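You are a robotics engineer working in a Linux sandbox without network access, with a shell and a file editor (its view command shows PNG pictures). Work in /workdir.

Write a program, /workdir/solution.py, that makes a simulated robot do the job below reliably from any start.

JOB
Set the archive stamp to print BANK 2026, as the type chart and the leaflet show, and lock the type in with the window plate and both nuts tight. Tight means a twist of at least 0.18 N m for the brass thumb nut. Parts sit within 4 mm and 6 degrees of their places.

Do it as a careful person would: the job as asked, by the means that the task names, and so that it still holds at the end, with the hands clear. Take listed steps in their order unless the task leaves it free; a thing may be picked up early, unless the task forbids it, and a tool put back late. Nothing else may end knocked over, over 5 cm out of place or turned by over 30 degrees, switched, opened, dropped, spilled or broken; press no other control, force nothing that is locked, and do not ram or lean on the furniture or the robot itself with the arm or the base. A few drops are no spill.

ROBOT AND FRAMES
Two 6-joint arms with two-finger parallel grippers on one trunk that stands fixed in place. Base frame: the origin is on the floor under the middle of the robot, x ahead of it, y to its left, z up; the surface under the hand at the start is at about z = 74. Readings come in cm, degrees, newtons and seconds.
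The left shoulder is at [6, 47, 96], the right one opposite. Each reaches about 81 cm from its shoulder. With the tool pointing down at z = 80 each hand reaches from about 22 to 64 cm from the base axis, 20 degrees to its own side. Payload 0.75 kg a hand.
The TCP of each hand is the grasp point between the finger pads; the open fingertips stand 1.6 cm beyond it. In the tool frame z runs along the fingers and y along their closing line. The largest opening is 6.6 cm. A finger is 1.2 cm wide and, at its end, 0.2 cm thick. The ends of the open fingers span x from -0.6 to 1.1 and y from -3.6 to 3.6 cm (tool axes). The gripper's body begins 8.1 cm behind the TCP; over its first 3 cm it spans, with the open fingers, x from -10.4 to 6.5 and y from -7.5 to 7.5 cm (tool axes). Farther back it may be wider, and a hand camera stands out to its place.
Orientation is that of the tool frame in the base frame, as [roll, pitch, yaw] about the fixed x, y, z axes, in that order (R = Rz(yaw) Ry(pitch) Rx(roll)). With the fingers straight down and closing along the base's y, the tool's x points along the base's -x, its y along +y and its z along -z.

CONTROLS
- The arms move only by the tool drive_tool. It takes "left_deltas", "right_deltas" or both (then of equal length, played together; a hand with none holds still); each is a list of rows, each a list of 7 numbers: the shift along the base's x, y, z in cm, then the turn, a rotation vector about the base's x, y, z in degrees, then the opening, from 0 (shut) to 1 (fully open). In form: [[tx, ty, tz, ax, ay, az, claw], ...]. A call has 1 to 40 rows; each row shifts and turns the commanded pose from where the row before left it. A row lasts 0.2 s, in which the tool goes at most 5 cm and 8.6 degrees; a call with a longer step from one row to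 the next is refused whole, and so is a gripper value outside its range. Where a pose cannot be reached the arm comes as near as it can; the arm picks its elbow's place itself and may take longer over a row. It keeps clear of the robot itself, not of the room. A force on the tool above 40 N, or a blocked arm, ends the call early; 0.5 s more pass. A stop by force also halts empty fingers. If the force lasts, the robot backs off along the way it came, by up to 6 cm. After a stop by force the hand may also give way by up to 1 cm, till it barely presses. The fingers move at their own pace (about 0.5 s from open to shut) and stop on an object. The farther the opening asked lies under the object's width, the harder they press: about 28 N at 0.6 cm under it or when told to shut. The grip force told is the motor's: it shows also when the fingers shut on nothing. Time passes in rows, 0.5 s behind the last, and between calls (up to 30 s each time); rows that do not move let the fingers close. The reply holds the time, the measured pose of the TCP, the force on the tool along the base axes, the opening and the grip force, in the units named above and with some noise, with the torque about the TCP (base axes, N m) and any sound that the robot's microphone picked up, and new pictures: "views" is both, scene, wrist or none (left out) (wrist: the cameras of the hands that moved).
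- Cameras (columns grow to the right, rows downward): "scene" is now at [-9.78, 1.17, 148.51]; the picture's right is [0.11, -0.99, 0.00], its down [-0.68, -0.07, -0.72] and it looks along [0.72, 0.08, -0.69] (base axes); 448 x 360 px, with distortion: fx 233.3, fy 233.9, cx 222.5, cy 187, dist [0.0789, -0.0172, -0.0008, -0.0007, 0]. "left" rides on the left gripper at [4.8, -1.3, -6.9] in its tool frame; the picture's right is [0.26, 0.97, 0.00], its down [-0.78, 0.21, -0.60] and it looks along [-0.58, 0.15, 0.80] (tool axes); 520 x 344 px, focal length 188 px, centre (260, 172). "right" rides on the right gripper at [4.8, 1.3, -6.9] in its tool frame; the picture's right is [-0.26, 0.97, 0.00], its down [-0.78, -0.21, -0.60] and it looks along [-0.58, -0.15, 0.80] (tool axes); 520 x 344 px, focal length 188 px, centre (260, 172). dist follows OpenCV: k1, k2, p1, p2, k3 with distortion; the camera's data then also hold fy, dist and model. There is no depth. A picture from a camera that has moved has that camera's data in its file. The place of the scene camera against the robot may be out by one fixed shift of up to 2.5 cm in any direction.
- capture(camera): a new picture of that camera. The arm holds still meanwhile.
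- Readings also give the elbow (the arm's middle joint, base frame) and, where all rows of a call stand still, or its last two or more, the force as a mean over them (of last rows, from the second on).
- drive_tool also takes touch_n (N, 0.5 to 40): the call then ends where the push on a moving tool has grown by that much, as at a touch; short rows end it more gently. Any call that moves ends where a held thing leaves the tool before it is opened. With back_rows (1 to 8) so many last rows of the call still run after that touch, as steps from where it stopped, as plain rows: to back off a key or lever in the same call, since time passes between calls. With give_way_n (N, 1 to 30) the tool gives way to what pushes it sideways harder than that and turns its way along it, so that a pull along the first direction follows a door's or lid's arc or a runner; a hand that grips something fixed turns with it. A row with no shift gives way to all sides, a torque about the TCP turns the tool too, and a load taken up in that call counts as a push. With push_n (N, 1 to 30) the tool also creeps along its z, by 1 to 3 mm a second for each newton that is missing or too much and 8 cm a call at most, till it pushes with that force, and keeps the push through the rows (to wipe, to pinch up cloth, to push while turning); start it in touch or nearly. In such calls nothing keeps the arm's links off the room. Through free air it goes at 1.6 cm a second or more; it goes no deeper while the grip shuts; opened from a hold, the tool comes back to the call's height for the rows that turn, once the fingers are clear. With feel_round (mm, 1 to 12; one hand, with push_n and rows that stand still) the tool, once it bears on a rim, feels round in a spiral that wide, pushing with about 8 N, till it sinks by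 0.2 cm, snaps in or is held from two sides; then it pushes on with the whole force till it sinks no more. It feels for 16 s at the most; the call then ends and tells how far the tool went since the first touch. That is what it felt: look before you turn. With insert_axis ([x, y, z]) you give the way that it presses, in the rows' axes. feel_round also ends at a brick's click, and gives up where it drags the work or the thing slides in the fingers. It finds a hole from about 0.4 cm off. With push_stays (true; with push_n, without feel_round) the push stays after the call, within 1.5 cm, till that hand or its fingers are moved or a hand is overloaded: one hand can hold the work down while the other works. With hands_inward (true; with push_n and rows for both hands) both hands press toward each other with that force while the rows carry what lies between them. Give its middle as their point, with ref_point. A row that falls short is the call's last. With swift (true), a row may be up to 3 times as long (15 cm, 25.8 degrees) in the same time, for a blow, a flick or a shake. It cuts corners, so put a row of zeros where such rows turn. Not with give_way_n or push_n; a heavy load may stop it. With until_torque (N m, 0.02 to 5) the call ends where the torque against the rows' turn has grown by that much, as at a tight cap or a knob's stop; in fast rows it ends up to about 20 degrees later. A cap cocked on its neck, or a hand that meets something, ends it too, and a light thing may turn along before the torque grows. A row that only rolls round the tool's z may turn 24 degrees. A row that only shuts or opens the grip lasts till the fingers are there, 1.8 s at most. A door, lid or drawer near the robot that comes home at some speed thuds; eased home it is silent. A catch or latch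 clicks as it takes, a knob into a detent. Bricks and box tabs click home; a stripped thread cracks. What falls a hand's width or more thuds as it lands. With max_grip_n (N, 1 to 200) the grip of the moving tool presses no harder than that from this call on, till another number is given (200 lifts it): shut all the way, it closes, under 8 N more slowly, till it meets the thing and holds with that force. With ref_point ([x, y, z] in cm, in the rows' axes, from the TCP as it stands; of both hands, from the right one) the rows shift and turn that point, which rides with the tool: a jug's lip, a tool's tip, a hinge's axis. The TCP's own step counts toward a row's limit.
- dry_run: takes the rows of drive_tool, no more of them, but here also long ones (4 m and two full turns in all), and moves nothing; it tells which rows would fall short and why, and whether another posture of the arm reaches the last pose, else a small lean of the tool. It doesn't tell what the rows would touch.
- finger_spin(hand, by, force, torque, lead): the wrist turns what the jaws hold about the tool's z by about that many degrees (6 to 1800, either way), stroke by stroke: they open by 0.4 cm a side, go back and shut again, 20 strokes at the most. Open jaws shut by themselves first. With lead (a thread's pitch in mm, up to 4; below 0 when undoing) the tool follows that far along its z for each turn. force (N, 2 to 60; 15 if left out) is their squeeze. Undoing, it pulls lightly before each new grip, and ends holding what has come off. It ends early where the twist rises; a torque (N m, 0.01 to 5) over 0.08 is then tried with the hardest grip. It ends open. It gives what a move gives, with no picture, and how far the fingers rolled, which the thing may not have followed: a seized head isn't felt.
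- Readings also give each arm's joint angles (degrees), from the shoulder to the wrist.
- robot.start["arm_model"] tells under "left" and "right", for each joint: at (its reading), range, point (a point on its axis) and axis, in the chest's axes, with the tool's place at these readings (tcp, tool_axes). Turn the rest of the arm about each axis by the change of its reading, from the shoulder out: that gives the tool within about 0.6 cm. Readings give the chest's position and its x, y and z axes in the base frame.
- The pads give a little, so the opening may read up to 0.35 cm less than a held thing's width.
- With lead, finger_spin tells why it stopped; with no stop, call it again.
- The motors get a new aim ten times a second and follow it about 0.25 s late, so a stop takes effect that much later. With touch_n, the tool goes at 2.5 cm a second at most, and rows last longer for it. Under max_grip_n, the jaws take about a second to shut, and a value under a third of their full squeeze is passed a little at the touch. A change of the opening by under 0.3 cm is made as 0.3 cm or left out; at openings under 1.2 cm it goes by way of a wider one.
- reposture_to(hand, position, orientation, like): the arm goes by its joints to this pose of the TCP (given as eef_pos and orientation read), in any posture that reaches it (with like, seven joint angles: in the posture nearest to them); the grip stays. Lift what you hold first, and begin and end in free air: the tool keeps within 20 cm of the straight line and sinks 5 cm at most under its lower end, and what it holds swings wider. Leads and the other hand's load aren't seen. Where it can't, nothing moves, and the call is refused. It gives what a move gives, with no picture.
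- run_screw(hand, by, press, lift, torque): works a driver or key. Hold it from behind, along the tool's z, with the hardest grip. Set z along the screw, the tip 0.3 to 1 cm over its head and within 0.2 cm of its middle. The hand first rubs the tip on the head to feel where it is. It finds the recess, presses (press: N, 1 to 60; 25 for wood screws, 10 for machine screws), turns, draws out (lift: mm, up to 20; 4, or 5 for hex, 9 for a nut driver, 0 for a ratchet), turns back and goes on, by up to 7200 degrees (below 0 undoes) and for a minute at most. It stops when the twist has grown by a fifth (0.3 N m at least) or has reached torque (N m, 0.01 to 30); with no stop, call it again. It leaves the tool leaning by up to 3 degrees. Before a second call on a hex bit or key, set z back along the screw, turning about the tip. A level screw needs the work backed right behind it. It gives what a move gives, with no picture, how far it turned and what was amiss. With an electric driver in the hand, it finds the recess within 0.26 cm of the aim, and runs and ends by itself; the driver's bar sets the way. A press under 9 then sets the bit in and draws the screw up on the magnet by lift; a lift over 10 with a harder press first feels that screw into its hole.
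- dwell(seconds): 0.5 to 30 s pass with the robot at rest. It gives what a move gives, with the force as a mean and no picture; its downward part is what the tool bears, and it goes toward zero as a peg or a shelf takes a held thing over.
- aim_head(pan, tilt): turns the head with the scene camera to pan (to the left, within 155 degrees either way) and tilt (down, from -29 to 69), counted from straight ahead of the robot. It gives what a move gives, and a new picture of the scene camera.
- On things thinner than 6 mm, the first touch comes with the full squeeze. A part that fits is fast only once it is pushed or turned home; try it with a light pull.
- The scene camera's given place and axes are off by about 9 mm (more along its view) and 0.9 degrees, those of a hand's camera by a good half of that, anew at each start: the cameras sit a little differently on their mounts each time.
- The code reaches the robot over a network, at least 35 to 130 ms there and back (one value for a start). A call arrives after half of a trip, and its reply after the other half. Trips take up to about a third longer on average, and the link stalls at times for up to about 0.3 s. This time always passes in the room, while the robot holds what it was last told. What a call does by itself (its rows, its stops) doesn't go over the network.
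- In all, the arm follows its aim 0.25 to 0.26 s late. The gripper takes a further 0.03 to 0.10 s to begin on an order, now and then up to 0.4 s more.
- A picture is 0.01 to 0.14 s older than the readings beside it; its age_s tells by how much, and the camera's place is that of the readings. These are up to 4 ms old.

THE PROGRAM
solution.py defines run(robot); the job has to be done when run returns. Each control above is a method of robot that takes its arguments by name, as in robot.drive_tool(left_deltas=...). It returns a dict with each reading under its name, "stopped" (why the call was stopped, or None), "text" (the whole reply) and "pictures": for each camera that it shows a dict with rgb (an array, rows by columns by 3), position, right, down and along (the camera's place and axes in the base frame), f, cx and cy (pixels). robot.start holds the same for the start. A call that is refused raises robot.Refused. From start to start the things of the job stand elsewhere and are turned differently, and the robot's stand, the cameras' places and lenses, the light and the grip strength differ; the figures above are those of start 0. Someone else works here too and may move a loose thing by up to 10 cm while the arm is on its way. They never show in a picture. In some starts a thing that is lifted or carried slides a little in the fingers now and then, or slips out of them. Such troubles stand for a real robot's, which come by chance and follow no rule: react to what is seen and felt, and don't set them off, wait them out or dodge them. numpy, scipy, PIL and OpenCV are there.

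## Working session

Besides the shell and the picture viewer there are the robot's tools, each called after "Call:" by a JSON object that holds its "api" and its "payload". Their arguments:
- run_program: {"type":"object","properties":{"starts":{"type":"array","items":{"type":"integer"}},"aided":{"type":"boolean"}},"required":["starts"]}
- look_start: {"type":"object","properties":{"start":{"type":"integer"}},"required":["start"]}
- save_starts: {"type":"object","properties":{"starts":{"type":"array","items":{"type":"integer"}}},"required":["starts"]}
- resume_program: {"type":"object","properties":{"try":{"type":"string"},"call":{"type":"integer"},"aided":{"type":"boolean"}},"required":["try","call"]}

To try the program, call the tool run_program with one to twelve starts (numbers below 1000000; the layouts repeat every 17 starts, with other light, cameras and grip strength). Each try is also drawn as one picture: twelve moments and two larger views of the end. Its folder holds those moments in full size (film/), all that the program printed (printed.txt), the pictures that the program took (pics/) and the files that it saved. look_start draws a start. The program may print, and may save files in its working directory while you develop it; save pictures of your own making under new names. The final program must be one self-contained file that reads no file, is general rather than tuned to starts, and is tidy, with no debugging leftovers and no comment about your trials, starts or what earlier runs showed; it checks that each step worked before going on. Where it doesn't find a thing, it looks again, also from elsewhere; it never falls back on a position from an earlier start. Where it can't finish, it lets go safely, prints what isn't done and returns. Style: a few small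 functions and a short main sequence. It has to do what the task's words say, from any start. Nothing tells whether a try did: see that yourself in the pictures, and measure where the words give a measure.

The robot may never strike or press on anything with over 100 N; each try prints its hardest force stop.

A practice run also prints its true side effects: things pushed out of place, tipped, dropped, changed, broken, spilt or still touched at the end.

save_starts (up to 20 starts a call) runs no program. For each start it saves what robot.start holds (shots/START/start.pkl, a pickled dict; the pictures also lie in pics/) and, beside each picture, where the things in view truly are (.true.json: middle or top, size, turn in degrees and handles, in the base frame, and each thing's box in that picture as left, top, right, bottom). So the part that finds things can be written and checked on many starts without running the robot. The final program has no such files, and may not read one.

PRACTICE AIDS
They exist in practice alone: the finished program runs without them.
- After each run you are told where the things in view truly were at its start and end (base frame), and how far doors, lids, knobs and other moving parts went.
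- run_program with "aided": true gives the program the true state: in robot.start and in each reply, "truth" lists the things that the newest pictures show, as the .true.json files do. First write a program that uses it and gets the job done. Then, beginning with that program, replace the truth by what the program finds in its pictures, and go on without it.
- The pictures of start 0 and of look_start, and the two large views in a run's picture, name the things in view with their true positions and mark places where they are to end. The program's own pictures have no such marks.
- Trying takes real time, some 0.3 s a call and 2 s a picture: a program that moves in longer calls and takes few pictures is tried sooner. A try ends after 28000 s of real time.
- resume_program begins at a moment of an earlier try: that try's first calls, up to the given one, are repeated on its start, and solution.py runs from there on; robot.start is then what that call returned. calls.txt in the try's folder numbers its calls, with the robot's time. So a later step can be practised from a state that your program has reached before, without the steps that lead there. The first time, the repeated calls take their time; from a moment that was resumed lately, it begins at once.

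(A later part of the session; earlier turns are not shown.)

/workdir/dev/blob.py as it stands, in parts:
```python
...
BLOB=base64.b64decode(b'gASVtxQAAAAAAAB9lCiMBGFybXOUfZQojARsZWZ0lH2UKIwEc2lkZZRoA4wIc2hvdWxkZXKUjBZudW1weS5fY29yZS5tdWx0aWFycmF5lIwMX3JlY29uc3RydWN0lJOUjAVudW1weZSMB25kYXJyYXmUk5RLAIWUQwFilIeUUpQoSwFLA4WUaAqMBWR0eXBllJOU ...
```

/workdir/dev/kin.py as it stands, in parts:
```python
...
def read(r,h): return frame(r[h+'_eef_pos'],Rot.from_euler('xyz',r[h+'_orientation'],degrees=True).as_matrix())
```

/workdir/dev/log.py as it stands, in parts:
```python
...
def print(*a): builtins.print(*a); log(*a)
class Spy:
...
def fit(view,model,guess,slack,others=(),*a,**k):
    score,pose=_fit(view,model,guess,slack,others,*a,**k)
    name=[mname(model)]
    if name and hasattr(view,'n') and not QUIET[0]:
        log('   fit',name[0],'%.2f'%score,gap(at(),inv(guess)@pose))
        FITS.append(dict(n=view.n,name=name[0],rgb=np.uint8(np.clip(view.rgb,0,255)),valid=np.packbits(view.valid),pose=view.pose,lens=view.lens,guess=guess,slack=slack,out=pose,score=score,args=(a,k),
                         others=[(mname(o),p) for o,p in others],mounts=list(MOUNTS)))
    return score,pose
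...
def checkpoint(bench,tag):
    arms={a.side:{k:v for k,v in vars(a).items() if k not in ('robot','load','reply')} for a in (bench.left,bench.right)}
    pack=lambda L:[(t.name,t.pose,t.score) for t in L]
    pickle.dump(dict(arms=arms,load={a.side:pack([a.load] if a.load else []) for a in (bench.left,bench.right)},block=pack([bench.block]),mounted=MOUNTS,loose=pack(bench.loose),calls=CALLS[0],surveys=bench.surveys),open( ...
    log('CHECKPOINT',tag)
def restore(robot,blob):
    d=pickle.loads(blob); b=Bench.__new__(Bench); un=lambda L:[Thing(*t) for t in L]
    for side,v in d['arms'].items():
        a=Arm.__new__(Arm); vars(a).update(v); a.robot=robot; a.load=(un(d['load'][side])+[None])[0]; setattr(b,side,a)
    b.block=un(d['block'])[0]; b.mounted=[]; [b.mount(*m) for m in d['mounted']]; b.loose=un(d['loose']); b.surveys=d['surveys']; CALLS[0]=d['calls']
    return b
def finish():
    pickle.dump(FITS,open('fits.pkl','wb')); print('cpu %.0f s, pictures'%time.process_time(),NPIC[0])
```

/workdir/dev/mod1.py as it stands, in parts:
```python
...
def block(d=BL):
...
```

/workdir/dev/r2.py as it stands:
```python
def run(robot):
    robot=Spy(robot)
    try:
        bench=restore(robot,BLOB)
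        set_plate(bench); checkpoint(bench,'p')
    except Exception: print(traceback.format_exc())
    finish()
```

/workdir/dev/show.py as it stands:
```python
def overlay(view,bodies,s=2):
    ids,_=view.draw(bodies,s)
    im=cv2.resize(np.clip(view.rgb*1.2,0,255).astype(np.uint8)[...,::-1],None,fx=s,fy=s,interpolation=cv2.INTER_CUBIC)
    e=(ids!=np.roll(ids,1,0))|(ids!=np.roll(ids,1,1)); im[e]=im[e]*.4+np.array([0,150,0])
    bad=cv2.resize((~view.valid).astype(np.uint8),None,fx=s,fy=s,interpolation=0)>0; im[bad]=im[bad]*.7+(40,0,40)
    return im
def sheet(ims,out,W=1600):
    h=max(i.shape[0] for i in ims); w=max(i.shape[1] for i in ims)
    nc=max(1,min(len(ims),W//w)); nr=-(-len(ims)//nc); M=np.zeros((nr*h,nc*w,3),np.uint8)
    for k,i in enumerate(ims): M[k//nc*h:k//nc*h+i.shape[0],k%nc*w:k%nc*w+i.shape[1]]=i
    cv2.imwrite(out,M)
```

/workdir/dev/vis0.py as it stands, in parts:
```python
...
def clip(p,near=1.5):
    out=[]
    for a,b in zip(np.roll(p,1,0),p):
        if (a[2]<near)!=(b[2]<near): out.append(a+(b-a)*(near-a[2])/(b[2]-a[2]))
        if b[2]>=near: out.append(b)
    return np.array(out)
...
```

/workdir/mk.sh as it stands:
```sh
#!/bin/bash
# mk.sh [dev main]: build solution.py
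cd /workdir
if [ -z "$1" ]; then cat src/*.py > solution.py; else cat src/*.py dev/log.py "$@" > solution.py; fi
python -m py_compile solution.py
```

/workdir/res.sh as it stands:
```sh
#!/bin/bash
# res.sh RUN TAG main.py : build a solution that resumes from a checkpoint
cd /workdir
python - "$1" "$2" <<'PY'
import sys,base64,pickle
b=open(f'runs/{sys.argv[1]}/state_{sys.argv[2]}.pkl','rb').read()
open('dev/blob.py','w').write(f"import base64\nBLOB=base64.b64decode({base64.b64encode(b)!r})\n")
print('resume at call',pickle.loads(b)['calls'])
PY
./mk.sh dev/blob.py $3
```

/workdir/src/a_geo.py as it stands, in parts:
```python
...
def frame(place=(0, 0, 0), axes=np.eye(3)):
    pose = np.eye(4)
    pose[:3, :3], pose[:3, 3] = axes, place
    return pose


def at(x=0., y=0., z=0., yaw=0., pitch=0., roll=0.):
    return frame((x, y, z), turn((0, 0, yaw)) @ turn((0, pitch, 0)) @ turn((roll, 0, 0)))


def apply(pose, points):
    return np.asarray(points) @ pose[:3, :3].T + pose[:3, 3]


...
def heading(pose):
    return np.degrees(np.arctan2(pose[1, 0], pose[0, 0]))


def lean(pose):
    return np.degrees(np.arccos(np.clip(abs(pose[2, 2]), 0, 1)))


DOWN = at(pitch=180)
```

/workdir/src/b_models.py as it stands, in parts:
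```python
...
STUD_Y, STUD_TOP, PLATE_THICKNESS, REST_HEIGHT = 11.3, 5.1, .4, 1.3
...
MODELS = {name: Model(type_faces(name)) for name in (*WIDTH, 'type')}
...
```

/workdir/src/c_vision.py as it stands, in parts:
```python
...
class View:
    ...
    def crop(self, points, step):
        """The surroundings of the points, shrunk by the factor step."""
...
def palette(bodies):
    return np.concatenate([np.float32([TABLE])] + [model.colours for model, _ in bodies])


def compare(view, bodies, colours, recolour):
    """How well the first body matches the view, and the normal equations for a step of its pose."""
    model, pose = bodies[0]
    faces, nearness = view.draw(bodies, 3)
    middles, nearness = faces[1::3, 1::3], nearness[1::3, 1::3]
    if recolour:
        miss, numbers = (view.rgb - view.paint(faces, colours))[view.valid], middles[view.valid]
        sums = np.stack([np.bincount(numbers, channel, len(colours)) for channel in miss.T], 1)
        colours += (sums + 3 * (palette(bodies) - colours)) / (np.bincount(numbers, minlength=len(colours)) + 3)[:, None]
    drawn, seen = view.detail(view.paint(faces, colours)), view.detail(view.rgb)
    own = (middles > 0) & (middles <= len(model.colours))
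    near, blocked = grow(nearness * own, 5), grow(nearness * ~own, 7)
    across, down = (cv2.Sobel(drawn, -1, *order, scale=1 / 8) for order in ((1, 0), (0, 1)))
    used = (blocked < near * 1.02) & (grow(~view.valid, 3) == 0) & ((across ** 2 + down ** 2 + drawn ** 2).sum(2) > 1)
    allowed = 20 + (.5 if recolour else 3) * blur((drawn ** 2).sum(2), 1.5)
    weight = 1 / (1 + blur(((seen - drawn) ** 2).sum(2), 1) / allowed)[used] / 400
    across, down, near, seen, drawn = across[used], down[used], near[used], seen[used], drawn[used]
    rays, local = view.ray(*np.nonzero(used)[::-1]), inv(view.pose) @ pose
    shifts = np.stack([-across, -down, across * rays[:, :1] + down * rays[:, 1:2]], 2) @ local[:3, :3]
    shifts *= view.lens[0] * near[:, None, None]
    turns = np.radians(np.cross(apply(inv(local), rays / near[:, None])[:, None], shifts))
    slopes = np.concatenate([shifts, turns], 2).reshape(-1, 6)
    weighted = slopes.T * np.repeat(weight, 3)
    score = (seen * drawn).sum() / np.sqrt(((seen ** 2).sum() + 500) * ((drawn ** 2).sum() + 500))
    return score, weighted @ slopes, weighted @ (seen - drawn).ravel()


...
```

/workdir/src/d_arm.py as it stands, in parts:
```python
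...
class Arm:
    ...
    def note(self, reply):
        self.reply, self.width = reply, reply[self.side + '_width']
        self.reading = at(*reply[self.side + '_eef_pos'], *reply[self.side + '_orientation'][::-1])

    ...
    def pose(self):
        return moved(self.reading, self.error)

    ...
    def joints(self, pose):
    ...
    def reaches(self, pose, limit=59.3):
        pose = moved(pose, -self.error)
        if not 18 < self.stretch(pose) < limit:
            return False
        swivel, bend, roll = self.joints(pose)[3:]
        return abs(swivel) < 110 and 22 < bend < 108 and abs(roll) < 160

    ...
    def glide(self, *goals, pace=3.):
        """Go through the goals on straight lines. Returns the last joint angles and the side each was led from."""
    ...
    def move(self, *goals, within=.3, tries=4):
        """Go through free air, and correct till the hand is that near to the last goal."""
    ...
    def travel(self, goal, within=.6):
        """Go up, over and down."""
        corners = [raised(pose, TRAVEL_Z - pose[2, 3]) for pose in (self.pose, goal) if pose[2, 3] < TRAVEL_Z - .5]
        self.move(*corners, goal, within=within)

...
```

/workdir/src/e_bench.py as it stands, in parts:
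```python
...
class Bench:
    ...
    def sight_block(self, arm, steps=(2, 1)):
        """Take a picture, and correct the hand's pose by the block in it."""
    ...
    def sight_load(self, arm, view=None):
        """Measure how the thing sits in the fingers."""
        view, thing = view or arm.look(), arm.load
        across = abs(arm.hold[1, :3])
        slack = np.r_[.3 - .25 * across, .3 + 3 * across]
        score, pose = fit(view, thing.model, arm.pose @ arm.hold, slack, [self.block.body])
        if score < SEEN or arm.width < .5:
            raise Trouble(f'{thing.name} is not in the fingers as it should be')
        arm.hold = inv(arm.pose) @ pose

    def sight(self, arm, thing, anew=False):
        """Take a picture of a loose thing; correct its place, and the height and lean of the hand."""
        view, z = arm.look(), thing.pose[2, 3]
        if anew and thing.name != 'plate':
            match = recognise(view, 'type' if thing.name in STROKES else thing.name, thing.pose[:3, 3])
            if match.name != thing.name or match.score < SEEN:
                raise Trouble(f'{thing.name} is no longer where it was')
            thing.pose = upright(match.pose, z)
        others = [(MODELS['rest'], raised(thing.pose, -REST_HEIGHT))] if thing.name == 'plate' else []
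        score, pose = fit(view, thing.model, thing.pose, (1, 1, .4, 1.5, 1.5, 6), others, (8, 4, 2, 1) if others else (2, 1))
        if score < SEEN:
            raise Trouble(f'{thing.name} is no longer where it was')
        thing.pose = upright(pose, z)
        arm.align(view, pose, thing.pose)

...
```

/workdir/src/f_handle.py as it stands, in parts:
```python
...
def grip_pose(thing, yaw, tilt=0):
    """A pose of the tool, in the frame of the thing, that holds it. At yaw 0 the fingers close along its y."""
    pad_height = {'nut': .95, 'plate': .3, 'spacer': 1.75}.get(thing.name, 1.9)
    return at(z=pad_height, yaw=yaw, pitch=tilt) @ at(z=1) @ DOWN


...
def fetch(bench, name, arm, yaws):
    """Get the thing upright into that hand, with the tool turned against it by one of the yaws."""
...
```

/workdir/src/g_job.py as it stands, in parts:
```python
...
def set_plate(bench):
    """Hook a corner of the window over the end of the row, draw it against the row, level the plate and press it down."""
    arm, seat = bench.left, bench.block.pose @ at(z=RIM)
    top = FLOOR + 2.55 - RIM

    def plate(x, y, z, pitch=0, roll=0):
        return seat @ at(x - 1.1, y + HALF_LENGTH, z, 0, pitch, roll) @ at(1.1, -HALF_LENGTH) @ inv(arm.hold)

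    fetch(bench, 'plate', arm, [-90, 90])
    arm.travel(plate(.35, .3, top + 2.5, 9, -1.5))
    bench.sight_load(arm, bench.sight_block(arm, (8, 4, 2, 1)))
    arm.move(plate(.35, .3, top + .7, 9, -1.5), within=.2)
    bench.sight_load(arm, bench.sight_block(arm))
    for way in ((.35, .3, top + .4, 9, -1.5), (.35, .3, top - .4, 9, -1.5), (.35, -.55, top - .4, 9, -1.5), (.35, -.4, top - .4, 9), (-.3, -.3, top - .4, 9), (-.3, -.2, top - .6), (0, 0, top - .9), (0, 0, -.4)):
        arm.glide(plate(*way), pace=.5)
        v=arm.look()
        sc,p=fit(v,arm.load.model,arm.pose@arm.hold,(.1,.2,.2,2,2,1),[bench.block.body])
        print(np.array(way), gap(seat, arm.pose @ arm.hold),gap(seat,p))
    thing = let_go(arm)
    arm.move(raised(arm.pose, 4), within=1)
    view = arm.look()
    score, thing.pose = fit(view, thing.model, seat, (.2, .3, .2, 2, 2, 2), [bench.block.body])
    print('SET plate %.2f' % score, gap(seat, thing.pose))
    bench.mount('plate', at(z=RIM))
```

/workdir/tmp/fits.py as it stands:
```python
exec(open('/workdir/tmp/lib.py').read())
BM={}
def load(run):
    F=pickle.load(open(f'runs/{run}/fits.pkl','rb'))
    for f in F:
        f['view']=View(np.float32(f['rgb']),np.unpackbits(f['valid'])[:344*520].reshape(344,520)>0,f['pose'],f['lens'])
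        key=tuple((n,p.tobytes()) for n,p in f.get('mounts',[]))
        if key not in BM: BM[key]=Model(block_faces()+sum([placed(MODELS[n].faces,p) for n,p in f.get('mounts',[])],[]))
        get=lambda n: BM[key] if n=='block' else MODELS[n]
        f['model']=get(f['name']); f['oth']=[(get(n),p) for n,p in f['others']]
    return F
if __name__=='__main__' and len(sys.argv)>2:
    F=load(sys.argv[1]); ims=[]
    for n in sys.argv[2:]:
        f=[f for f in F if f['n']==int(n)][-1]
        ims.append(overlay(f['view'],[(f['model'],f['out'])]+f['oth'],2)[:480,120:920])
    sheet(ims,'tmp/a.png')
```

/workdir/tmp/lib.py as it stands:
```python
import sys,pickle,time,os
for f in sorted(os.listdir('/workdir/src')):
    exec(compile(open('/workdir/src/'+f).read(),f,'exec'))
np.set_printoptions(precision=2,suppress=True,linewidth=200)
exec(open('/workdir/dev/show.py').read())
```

```bash
cd /workdir; cat runs/011_start1/dev.txt | head -32; python - <<'EOF'
exec(open('tmp/fits.py').read().split('if __name__')[0])
F=load('011_start1'); ns=sorted({f['n'] for f in F}); print(ns)
ims=[]
for n in [ns[0],ns[2],ns[3],ns[5],ns[6],ns[7],ns[9],ns[-1]]:
    f=[f for f in F if f['n']==n][-1]
    v=f['view']
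    raw=cv2.resize(np.uint8(np.clip(v.rgb*1.2,0,255))[...,::-1],None,fx=2,fy=2,interpolation=cv2.INTER_CUBIC)
    ims.append(np.hstack([raw[:600,360:740],overlay(f['view'],[(f['model'],f['out'])]+f['oth'],2)[:600,360:740]]))
sheet(ims,'tmp/a.png')
EOF
```

```text
[314]   l to [56.00 35.67 84.10] off [0.02 0.02 -0.28 0.93 0.52 0.30] w 6.18 F [-8.6, 1.7, 1.6]
[315]    fit plate 0.74 [0.35 0.24 0.03 -0.52 -1.23 -1.00]
[315]    error l [0.63 0.24 -0.43 0.66 0.65 -0.12]
[316]   l to [56.35 35.91 80.10] off [0.01 -0.07 0.14 -0.35 -0.04 0.19] w 6.18 F [2.4, -1.4, 3.4]
[317]    fit plate 0.81 [0.06 0.83 -0.23 0.29 0.47 -0.01]
[317]    error l [0.59 0.27 -0.20 0.37 0.18 -0.11]
[318]   l to [56.43 36.73 76.60] off [-0.00 0.09 -0.06 0.16 -0.02 -0.20] w 6.18 F [2.2, -1.5, 4.6]
[319]    grip 0 4.51
[320]   l to [56.42 36.84 80.00] off [0.13 -0.01 0.03 0.01 0.30 0.00] w 4.51 F [-1.4, 0.2, -8.5]
[321]   l to [45.64 10.40 83.25] off [0.02 0.07 -0.14 -0.08 0.01 0.56] w 4.51 F [3.2, -2.1, 3.9]
[322]    fit block 0.90 [0.25 -0.10 0.12 -0.35 1.30 -0.02]
[322]    error l [0.14 0.33 -0.32 0.67 -1.13 -0.09]
[322]    fit plate 0.79 [0.05 -0.06 0.11 -1.02 -0.12 -0.06]
[323]   l to [45.58 10.45 81.35] off [-0.10 0.05 -0.19 0.04 -0.21 0.36] w 4.51 F [-17.3, 14.3, 0.0]
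[324]    fit block 0.83 [0.03 -0.05 -0.01 -0.22 -0.06 -0.01]
[324]    error l [0.12 0.35 -0.31 0.89 -1.08 -0.09]
[324]    fit plate 0.80 [-0.01 -0.02 -0.01 0.12 -0.08 -0.08]
[325]   l to [45.59 10.46 81.06] off [0.06 -0.09 -0.07 0.17 -0.14 -0.13] w 4.51 F [-11.6, 9.1, 3.5]
[326]    fit plate 0.82 [0.01 -0.07 -0.01 0.22 -0.03 0.06]
[326] [0.35 0.30 2.25 9.00 -1.50] [0.35 0.07 2.20 -1.03 8.91 0.07] [0.35 -0.00 2.18 -0.81 8.88 0.11]
[327]   l to [45.59 10.46 80.26] off [0.13 -0.14 0.44 -0.24 -0.23 -0.04] w 4.51 F [5.3, -4.5, 9.9]
[328]    fit plate 0.82 [0.01 0.04 -0.05 2.82 0.48 -0.14]
[328] [0.35 0.30 1.45 9.00 -1.50] [0.44 -0.01 1.92 -1.42 8.80 0.11] [0.45 0.03 1.87 1.40 9.19 -0.25]
[329]   l to [45.57 9.61 80.26] off [0.28 0.09 0.46 -0.34 -0.33 0.06] w 4.51 F [-15.3, 15.8, 3.4]
[330]    fit plate 0.79 [0.01 0.02 -0.04 2.70 0.94 -0.25]
[330] [0.35 -0.55 1.45 9.00 -1.50] [0.54 -0.63 1.92 -1.51 8.64 0.17] [0.54 -0.61 1.88 1.19 9.48 -0.29]
[331]   l to [45.54 9.73 80.07] off [0.29 -0.14 0.59 -0.74 -0.81 0.11] w 4.51 F [-13.4, 11.0, 4.8]
[332]    fit plate 0.80 [0.01 0.05 -0.03 1.72 0.36 -0.36]
[332] [0.35 -0.40 1.45 9.00] [0.54 -0.74 1.89 -0.39 8.19 0.05] [0.54 -0.68 1.85 1.31 8.50 -0.43]
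[333]   l to [44.89 9.86 80.07] off [0.50 -0.24 0.66 -0.75 -1.11 0.00] w 4.51 F [13.1, -9.2, -2.4]
[334]    fit plate 0.80 [0.01 0.03 0.02 1.71 -2.30 -0.49]
[334] [-0.30 -0.30 1.45 9.00] [0.12 -0.67 1.93 -0.39 7.90 0.01] [0.13 -0.64 1.95 1.21 5.54 -0.58]
[315, 317, 322, 324, 326, 328, 330, 332, 334, 336, 338, 340, 344]
```

View /workdir/tmp/a.png

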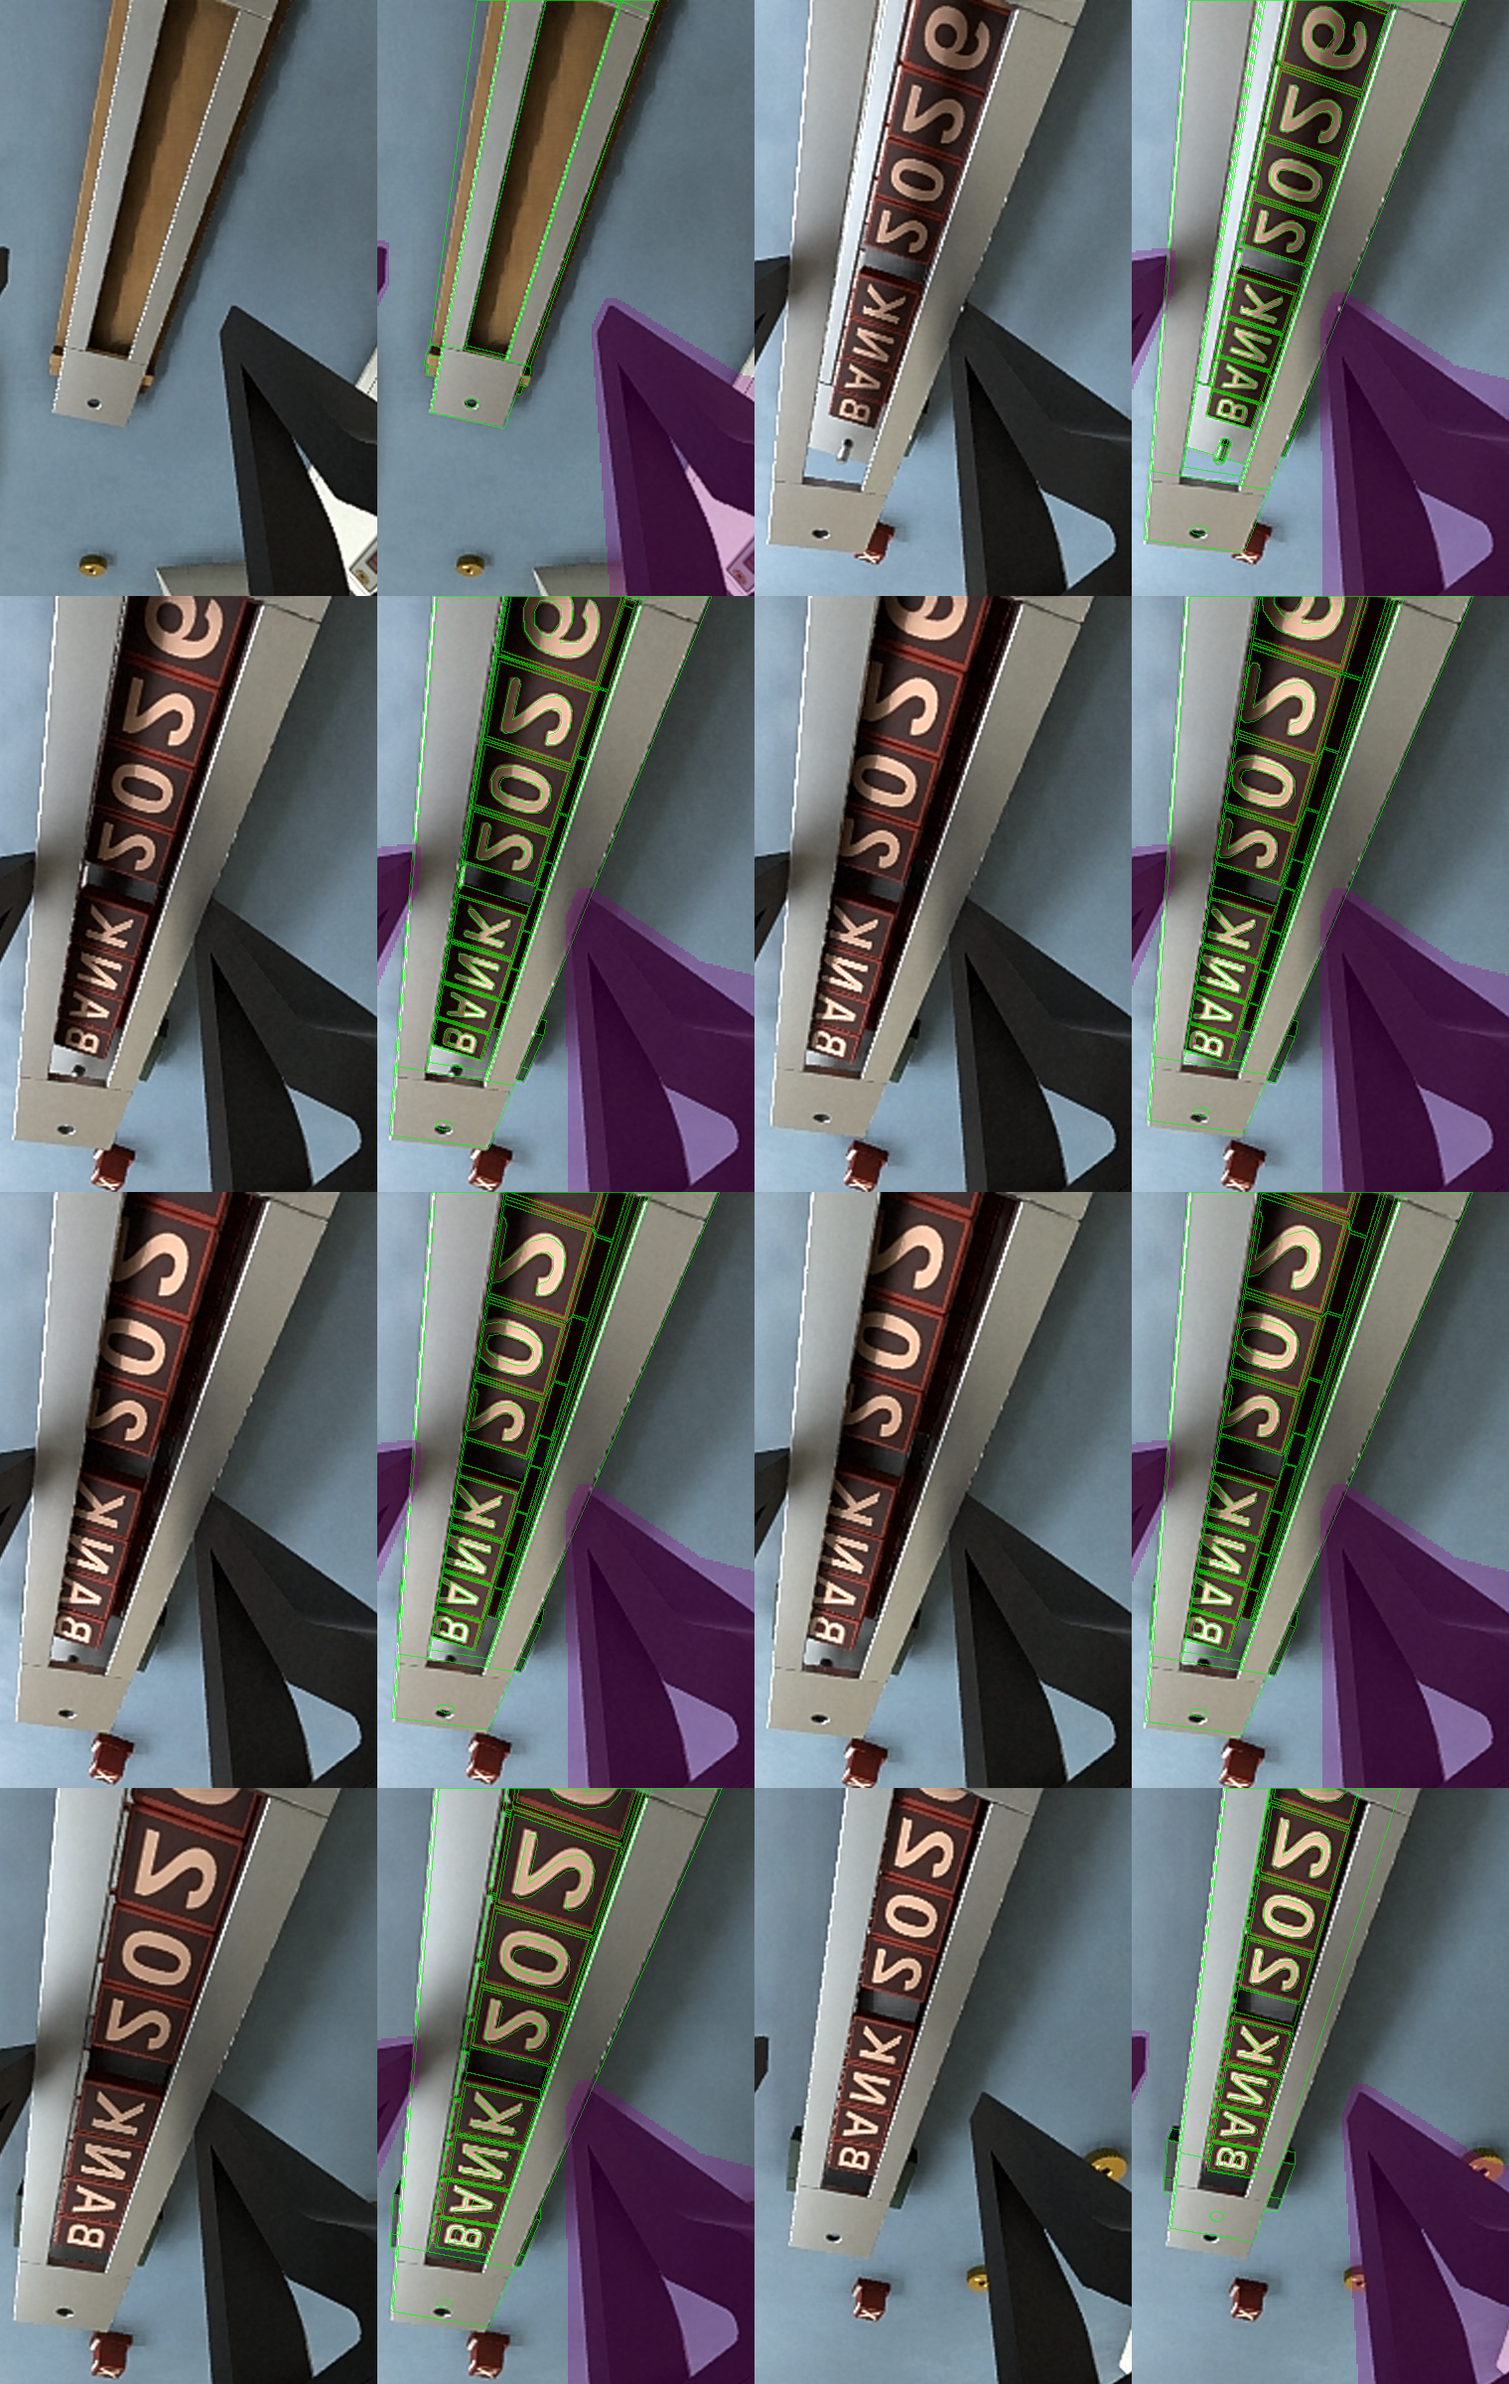

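```bash
cd /workdir && cat > tmp/p1.py <<'EOF'
exec(open('tmp/fits.py').read().split('if __name__')[0])
for run,ns in (('011_start1',(315,317,322,324,328)),('010_start1',(315,317,324,327))):
    F=load(run)
    for n in ns:
        f=[f for f in F if f['n']==n and f['name']=='plate'][0]; v=f['view']; P=f['out']
        part=v.crop(apply(P,f['model'].points),1)
        for rec in (False,True):
            t=time.time(); ys=np.arange(-1.5,1.51,.15); sc=[]
            for y in ys:
                b=[(f['model'],P@at(y=y))]+f['oth']
                sc.append(compare(part,b,palette(b),rec)[0])
            sc=np.array(sc); print(run,n,rec,'best %.2f'%ys[sc.argmax()],'max %.3f'%sc.max(),np.int32((sc-sc.min())*1000),'%.1fs'%(time.time()-t))
EOF
python tmp/p1.py
```

```text
011_start1 315 False best -0.00 max 0.488 [ 9  9  6  3  0  0  4 12 19 28 29 28 24 19 18 19 22 24 25 26 27] 0.4s
011_start1 315 True best -0.00 max 0.718 [ 0  5  6  4  2  5 12 28 35 46 46 34 17  4  0  2  6 10 14 16 19] 0.6s
011_start1 317 False best 1.05 max 0.538 [ 4  9  7  5  4  2  0  0  1  3  5  6  6  8 10 13 16 16 16 15 15] 0.5s
011_start1 317 True best -1.20 max 0.818 [25 30 38 37 26 15  7  1  0  2  5  8 13 17 22 26 31 31 31 30 29] 0.8s
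011_start1 322 False best -0.45 max 0.716 [10  3  0  4 30 54 66 68 57 43 33 32 36 43 47 50 53 54 55 55 53] 1.1s
011_start1 322 True best 1.50 max 0.787 [ 2  0  3  9 16 36 43 41 36 36 35 27 19 20 27 32 38 40 40 43 46] 1.5s
011_start1 324 False best -0.45 max 0.558 [ 6  9  0  4 23 41 48 48 40 30 25 25 29 33 35 39 41 42 40 39 38] 1.1s
011_start1 324 True best -0.60 max 0.781 [ 0  3  2  3 14 40 49 42 33 28 25 25 31 36 38 43 47 47 43 44 43] 1.5s
011_start1 328 False best -0.60 max 0.470 [13  0 22 31 45 56 56 46 35 26 25 30 35 32 25 23 23 27 28 20 17] 1.2s
011_start1 328 True best -0.75 max 0.806 [ 8  0  8 19 41 66 50 37 29 27 29 33 34 32 27 26 22 23 24 16 16] 1.5s
010_start1 315 False best -0.00 max 0.491 [11  9  6  3  0  1  9 17 25 30 31 30 25 20 20 21 23 25 26 27 28] 0.5s
010_start1 315 True best -0.00 max 0.720 [ 0  4  5  4  5  7 16 28 35 41 43 31 13  2  0  2  6  9 13 15 17] 0.5s
010_start1 317 False best 1.50 max 0.540 [ 4  2  0  2 10 17 23 22 22 23 21 17 15 18 21 23 23 23 24 26 30] 0.5s
010_start1 317 True best -0.30 max 0.816 [ 6  5  5  8 16 21 28 37 38 28 16  6  0  0  3  6 10 14 17 22 28] 0.7s
010_start1 324 False best -0.15 max 0.590 [ 0  9 12 11 15 16 28 46 62 63 50 34 24 24 31 39 41 43 46 46 46] 1.2s
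010_start1 324 True best -0.30 max 0.776 [ 0  8 16 24 31 31 34 46 64 60 51 51 53 45 38 41 50 54 58 59 62] 1.5s
010_start1 327 False best -0.00 max 0.572 [12 11  0  8  7  4 13 24 38 48 48 40 30 22 21 26 31 34 36 38 33] 1.2s
010_start1 327 True best -0.15 max 0.788 [ 0  7  3  6 14 20 18 21 35 47 44 33 28 26 27 31 33 39 43 39 35] 1.5s
```

```bash
cd /workdir && python - <<'EOF'
s=open('src/f_handle.py').read()
s=s.replace('''    return at(z=pad_height, yaw=yaw, pitch=tilt) @ at(z=1) @ DOWN
''','''    off_centre = 2.5 * (thing.name == 'plate')  # so that the camera sees an end of the window from above
    return at(z=pad_height, yaw=yaw) @ at(-off_centre, pitch=tilt) @ at(z=1) @ DOWN
''')
open('src/f_handle.py','w').write(s)
s=open('src/e_bench.py').read()
s=s.replace("(8, 4, 2, 1) if others else (2, 1))","(8, 4, 2, 1) if others and anew else (2, 1))")
s=s.replace("slack, [self.block.body])","slack, [self.block.body], (4, 2, 1))")
open('src/e_bench.py','w').write(s)
s=open('src/c_vision.py').read()
s=s.replace("cv2.Sobel(drawn, -1, *order, scale=1 / 8)","cv2.Scharr(drawn, -1, *order, scale=1 / 32)")
open('src/c_vision.py','w').write(s)
s=open('src/g_job.py').read()
s=s.replace("[-90, 90])","[-90])")
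open('src/g_job.py','w').write(s)
EOF
./res.sh 009_start1 9 dev/r2.py
```

```text
resume at call 313
```

Call:
{"api": "resume_program", "payload": {"try": "009_start1", "call": 313}}

```text
start 1: the program ran to its end; ended at 490 s after 31 calls; force stops 0; side effects: none; picture: runs/012_start1/film.png
truly, at the start (base frame, cm): letter b type middle [47.7, 35.8, 75.3], turned -91.0 degrees; letter a type middle [33.2, -3.8, 75.3], turned -100.0 degrees; letter n type middle [48.7, 46.7, 75.3], turned -67.0 degrees; letter k type middle [56.9, -23.4, 75.3], turned -55.0 degrees; type spacer middle [44.8, 31.9, 75.0], turned -102.0 degrees; figure two type middle [55.4, -3.1, 75.3], turned -77.0 degrees; figure nought type middle [37.2, 25.3, 75.3], turned -75.0 degrees; figure two type middle [42.4, 47.1, 75.3], turned -81.0 degrees; figure six type middle [41.2, -12.6, 75.3], turned -79.0 degrees; window plate middle [56.0, 35.7, 75.5], turned -89.0 degrees; brass thumb nut middle [60.6, 1.9, 74.5], turned 121.0 degrees; brass thumb nut middle [57.7, -12.1, 74.5], turned 94.0 degrees; figure five type middle [43.0, 36.5, 75.3], turned -86.0 degrees; plate rest middle [56.0, 35.7, 74.6], turned -89.0 degrees; stamp block middle [45.0, 10.0, 76.6], turned -90.0 degrees; letter x type middle [49.0, -16.5, 75.3], turned -97.0 degrees
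truly, at the end (base frame, cm): letter b type middle [44.9, 3.3, 78.3], turned -90.0 degrees; letter a type middle [44.9, 5.2, 78.3], turned -90.0 degrees; letter n type middle [44.9, 7.0, 78.3], turned -90.0 degrees; letter k type middle [44.9, 8.9, 78.3], turned -90.0 degrees; type spacer middle [44.9, 10.3, 78.0], turned -90.0 degrees; figure two type middle [45.0, 14.7, 78.3], turned -91.0 degrees; figure nought type middle [45.0, 13.2, 78.3], turned -91.0 degrees; figure two type middle [44.9, 11.6, 78.3], turned -90.0 degrees; figure six type middle [45.0, 16.3, 78.3], turned -91.0 degrees; window plate middle [45.0, 9.5, 79.3], turned -91.0 degrees; brass thumb nut middle [60.6, 1.9, 74.5], turned 121.0 degrees; brass thumb nut middle [57.7, -12.1, 74.5], turned 94.0 degrees; stamp block middle [44.9, 9.9, 76.6], turned -90.0 degrees; figure five type middle [43.0, 36.5, 75.3], turned -86.0 degrees; plate rest middle [56.0, 35.7, 74.6], turned -89.0 degrees; letter x type middle [49.0, -16.5, 75.3], turned -97.0 degrees
[0.35 0.30 2.25 9.00 -1.50] [0.45 0.17 2.21 -1.34 8.77 0.02] [0.46 0.19 2.22 -1.28 8.42 0.09]
[0.35 0.30 1.45 9.00 -1.50] [0.51 0.17 1.82 -1.35 8.71 -0.17] [0.51 0.20 1.75 0.13 8.65 -0.36]
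[0.35 -0.55 1.45 9.00 -1.50] [0.63 -0.38 1.81 -1.15 8.84 0.47] [0.62 -0.36 1.76 0.21 9.32 0.16]
[0.35 -0.40 1.45 9.00] [0.65 -0.35 1.75 0.03 8.22 0.46] [0.65 -0.33 1.75 0.21 8.40 0.13]
[-0.30 -0.30 1.45 9.00] [0.10 -0.32 1.76 -0.03 8.08 0.09] [0.08 -0.29 1.77 0.24 7.71 -0.38]
[-0.30 -0.20 1.25] [-0.11 -0.19 1.53 -0.18 -0.41 0.05] [-0.11 -0.16 1.48 0.42 -0.39 -0.38]
[0.00 0.00 0.95] [0.05 -0.26 1.43 -0.57 -0.55 -0.32] [0.04 -0.23 1.38 0.18 -1.55 -0.82]
[0.00 0.00 -0.40] [0.12 -0.36 1.16 -1.05 -0.87 -0.24] [0.10 -0.26 1.36 0.33 2.11 -0.86]
SET plate 0.70 [-0.09 0.01 0.65 0.37 -3.07 -0.68]
cpu 6 s, pictures 13
```

```bash
cd /workdir && cat > tmp/pl.py <<'EOF'
exec(open('tmp/fits.py').read().split('if __name__')[0])
F=load(sys.argv[1]); ns=sorted({f['n'] for f in F}); print(ns)
ims=[]
for n in [ns[int(k)] if abs(int(k))<40 else int(k) for k in sys.argv[2:]]:
    f=[f for f in F if f['n']==n][-1]
    v=f['view']
    raw=cv2.resize(np.uint8(np.clip(v.rgb*1.2,0,255))[...,::-1],None,fx=2,fy=2,interpolation=cv2.INTER_CUBIC)
    ims.append(np.hstack([raw[:600,360:740],overlay(f['view'],[(f['model'],f['out'])]+f['oth'],2)[:600,360:740]]))
sheet(ims,'tmp/a.png')
EOF
R=$(ls runs | tail -1); grep -E "fit|error" runs/$R/dev.txt | head -12; python tmp/pl.py $R 1 3 6 -1
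```

```text
[315]    fit plate 0.77 [0.29 0.10 0.01 -0.19 -1.61 -1.04]
[315]    error l [0.69 0.29 -0.40 0.33 1.03 -0.12]
[317]    fit plate 0.83 [0.09 0.03 -0.15 -0.48 0.57 0.04]
[317]    error l [0.64 0.25 -0.23 0.80 0.45 -0.11]
[322]    fit block 0.81 [0.27 -0.13 0.08 -0.09 0.41 -0.00]
[322]    error l [0.31 0.38 -0.31 0.88 0.04 -0.11]
[322]    fit plate 0.77 [0.06 0.09 0.06 -0.11 0.39 0.16]
[324]    fit block 0.86 [0.02 0.03 0.00 0.04 0.22 0.02]
[324]    error l [0.26 0.36 -0.31 0.83 -0.18 -0.12]
[324]    fit plate 0.78 [-0.01 0.04 -0.00 -0.09 0.40 -0.04]
[326]    fit plate 0.81 [0.01 0.02 0.01 0.06 -0.35 0.06]
[328]    fit plate 0.80 [0.01 0.03 -0.07 1.48 -0.01 -0.08]
[315, 317, 322, 324, 326, 328, 330, 332, 334, 336, 338, 340, 344]
```

View /workdir/tmp/a.png

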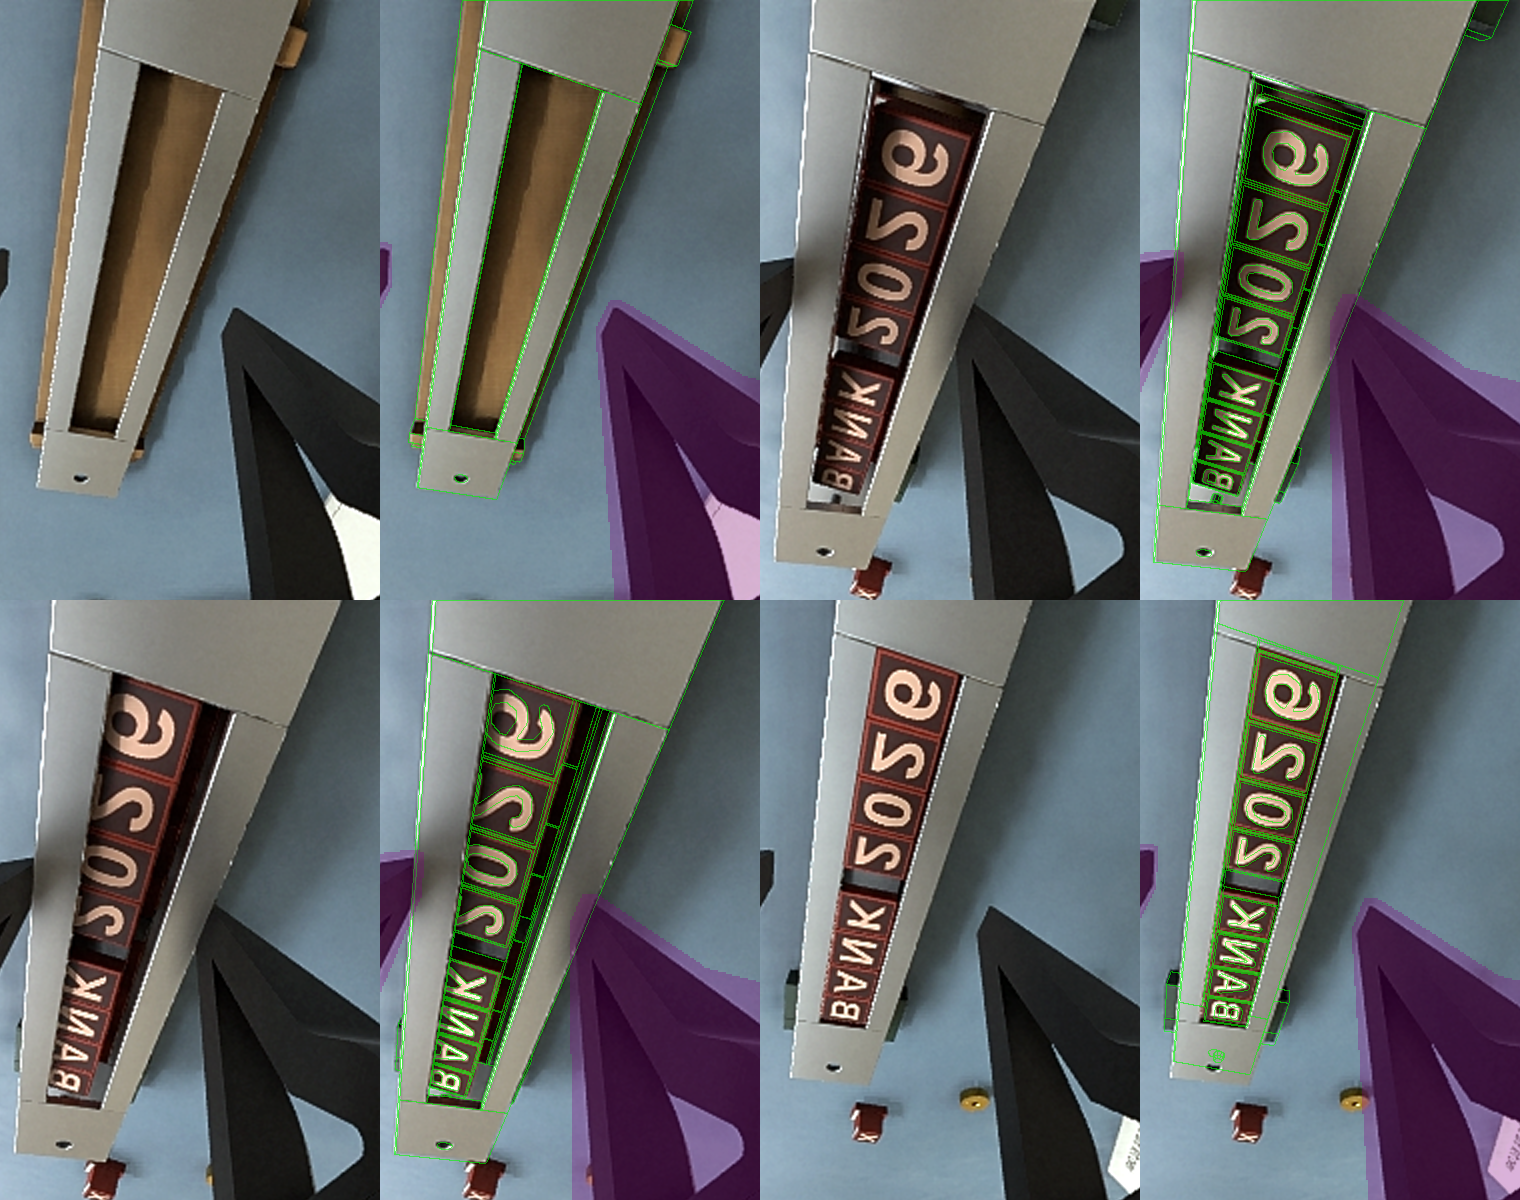

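```bash
cd /workdir && python - <<'EOF'
s=open('src/g_job.py').read()
s=s.replace("(-.3, -.2, top - .6), (0, 0, top - .9), (0, 0, -.4)):","(-.3, -.1, top - .6), (-.1, .2, top - .8), (-.1,.45,top-1), (0,0,top-1.5), (-.1, .1, -.4), (0,0,-1)):")
s=s.replace("(.35, -.55, top - .4, 9, -1.5), (.35, -.4, top - .4, 9), (-.3, -.3, top - .4, 9)","(.3, -.35, top - .4, 9, -1.5), (.3, -.2, top - .4, 9), (-.3, -.2, top - .4, 9)")
open('src/g_job.py','w').write(s)
EOF
./res.sh 009_start1 9 dev/r2.py
```

```text
resume at call 313
```

Call:
{"api": "resume_program", "payload": {"try": "009_start1", "call": 313}}

```text
start 1: the program ran to its end; ended at 498 s after 38 calls; force stops 0; side effects: none; picture: runs/013_start1/film.png
truly, at the start (base frame, cm): letter b type middle [47.7, 35.8, 75.3], turned -91.0 degrees; letter a type middle [33.2, -3.8, 75.3], turned -100.0 degrees; letter n type middle [48.7, 46.7, 75.3], turned -67.0 degrees; letter k type middle [56.9, -23.4, 75.3], turned -55.0 degrees; type spacer middle [44.8, 31.9, 75.0], turned -102.0 degrees; figure two type middle [55.4, -3.1, 75.3], turned -77.0 degrees; figure nought type middle [37.2, 25.3, 75.3], turned -75.0 degrees; figure two type middle [42.4, 47.1, 75.3], turned -81.0 degrees; figure six type middle [41.2, -12.6, 75.3], turned -79.0 degrees; window plate middle [56.0, 35.7, 75.5], turned -89.0 degrees; brass thumb nut middle [60.6, 1.9, 74.5], turned 121.0 degrees; brass thumb nut middle [57.7, -12.1, 74.5], turned 94.0 degrees; figure five type middle [43.0, 36.5, 75.3], turned -86.0 degrees; plate rest middle [56.0, 35.7, 74.6], turned -89.0 degrees; stamp block middle [45.0, 10.0, 76.6], turned -90.0 degrees; letter x type middle [49.0, -16.5, 75.3], turned -97.0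 degrees
truly, at the end (base frame, cm): letter b type middle [44.9, 3.3, 78.3], turned -90.0 degrees; letter a type middle [44.9, 5.2, 78.3], turned -90.0 degrees; letter n type middle [44.9, 7.1, 78.3], turned -90.0 degrees; letter k type middle [44.9, 8.9, 78.3], turned -90.0 degrees; type spacer middle [44.9, 10.3, 78.0], turned -90.0 degrees; figure two type middle [45.0, 14.8, 78.3], turned -90.0 degrees; figure nought type middle [45.0, 13.2, 78.3], turned -90.0 degrees; figure two type middle [44.9, 11.6, 78.3], turned -90.0 degrees; figure six type middle [45.0, 16.4, 78.3], turned -90.0 degrees; window plate middle [45.0, 9.8, 78.0], turned -90.0 degrees; brass thumb nut middle [57.7, -12.1, 74.5], turned 94.0 degrees; stamp block middle [44.9, 9.9, 76.6], turned -90.0 degrees; figure five type middle [43.0, 36.5, 75.3], turned -86.0 degrees; plate rest middle [56.0, 35.7, 74.6], turned -89.0 degrees; letter x type middle [49.0, -16.5, 75.3], turned -97.0 degrees; type chart middle [80.6, -9.1, 83.5], turned -64.0 degrees
[0.35 0.30 2.25 9.00 -1.50] [0.34 0.22 2.20 -1.19 8.95 0.11] [0.35 0.23 2.21 -1.21 8.78 0.14]
[0.35 0.30 1.45 9.00 -1.50] [0.47 0.14 1.83 -1.60 8.67 0.11] [0.47 0.17 1.75 0.11 8.99 -0.11]
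[0.30 -0.35 1.45 9.00 -1.50] [0.44 -0.25 1.81 -1.22 8.77 0.21] [0.43 -0.22 1.74 0.17 10.13 -0.06]
[0.30 -0.20 1.45 9.00] [0.44 -0.25 1.76 0.03 8.31 0.25] [0.43 -0.23 1.75 0.21 9.65 -0.02]
[-0.30 -0.20 1.45 9.00] [-0.07 -0.23 1.52 0.04 8.42 0.17] [-0.09 -0.20 1.53 0.13 6.25 -0.20]
[-0.30 -0.10 1.25] [-0.14 -0.14 1.55 -0.38 -0.44 -0.10] [-0.13 -0.12 1.52 -0.22 -0.83 -0.41]
[-0.10 0.20 1.05] [-0.09 0.26 1.24 -0.17 -0.34 -0.26] [-0.09 0.29 1.23 -0.62 -2.47 -0.58]
[-0.10 0.45 0.85] [-0.11 0.26 1.11 -0.38 -0.11 0.06] [-0.13 0.29 1.09 -1.52 -6.12 -0.13]
[0.00 0.00 0.35] [-0.05 0.20 0.53 0.13 -0.28 0.22] [-0.07 0.23 0.49 -0.89 -4.62 -0.02]
[-0.10 0.10 -0.40] [-0.01 0.07 0.11 -0.20 -0.46 0.04] [-0.01 0.11 0.03 -0.08 -2.95 -0.22]
[ 0  0 -1] [0.04 0.05 0.07 -0.23 -0.48 0.05] [0.06 0.09 -0.03 -0.07 0.73 -0.39]
SET plate 0.71 [-0.04 0.14 0.06 0.44 -0.56 -0.28]
cpu 8 s, pictures 16
```

```bash
cd /workdir && cat > dev/r3.py <<'EOF'
def set_nut(bench, arm, side):
    stud = bench.block.pose @ at(0, side * STUD_Y, STUD_TOP)
    yaws = sorted(range(-180, 180, 15), key=abs)
    fetch(bench, 'nut', arm, yaws)
    checkpoint(bench,'held%d'%side)
    screw(bench, arm, side)
def screw(bench, arm, side):
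    stud = bench.block.pose @ at(0, side * STUD_Y, STUD_TOP)
    bearing = heading(at(yaw=np.degrees(np.arctan2(*(stud[:3,3]-arm.shoulder)[1::-1]))))
    def nut(x,y,z):
        for tilt in range(0,12):
            axes = (at(yaw=bearing,pitch=-tilt) @ at(yaw=-90*side-bearing) @ DOWN)[:3,:3]
            tool = frame(apply(stud,(x,y,z)) - axes @ arm.hold[:3,3], axes)
            if arm.reaches(tool, 59.9): break
        return tool
    arm.travel(nut(0,0,2.5))
    bench.sight_load(arm, bench.sight_block(arm, (8, 4, 2, 1)))
    arm.move(nut(0,0,.5), within=.12)
    bench.sight_load(arm, bench.sight_block(arm))
    arm.move(nut(0,0,.3), within=.1)
    checkpoint(bench,'over%d'%side)
    def rep(t):
        bench.sight_load(arm, bench.sight_block(arm))
        print(t,(inv(stud)@arm.pose@arm.hold)[:3,3],'lean %.1f %.1f'%(lean(arm.pose),lean(arm.pose@arm.hold)))
    rep('hover')
    arm.glide(nut(0,0,-.7),pace=.5); rep('down')
    arm.glide(nut(.4,0,-.7),pace=.5); rep('x+')
    arm.glide(nut(-.4,0,-.7),pace=.5); rep('x-')
    arm.glide(nut(0,0,-.7),pace=.5); rep('0')
    for k in range(4):
        r=arm.robot.finger_spin(hand=arm.side,by=1080,lead=1.,torque=.3); arm.note(r); arm.command=arm.reading
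        print(r['text'])
        v=bench.sight_block(arm)
        sc,p=fit(v,MODELS['nut'],arm.pose@arm.hold,(.3,.3,.5,2,2,.1),[bench.block.body])
        print('nut %.2f'%sc,(inv(stud)@p)[:3,3],'tool',(inv(stud)@arm.pose)[:3,3],arm.joints(arm.reading))
def run(robot):
    robot=Spy(robot)
    try:
        bench=restore(robot,BLOB)
        set_nut(bench,bench.left,1)
    except Exception: print(traceback.format_exc())
    finish()
EOF
./res.sh 013_start1 p dev/r3.py
```

```text
resume at call 351
```

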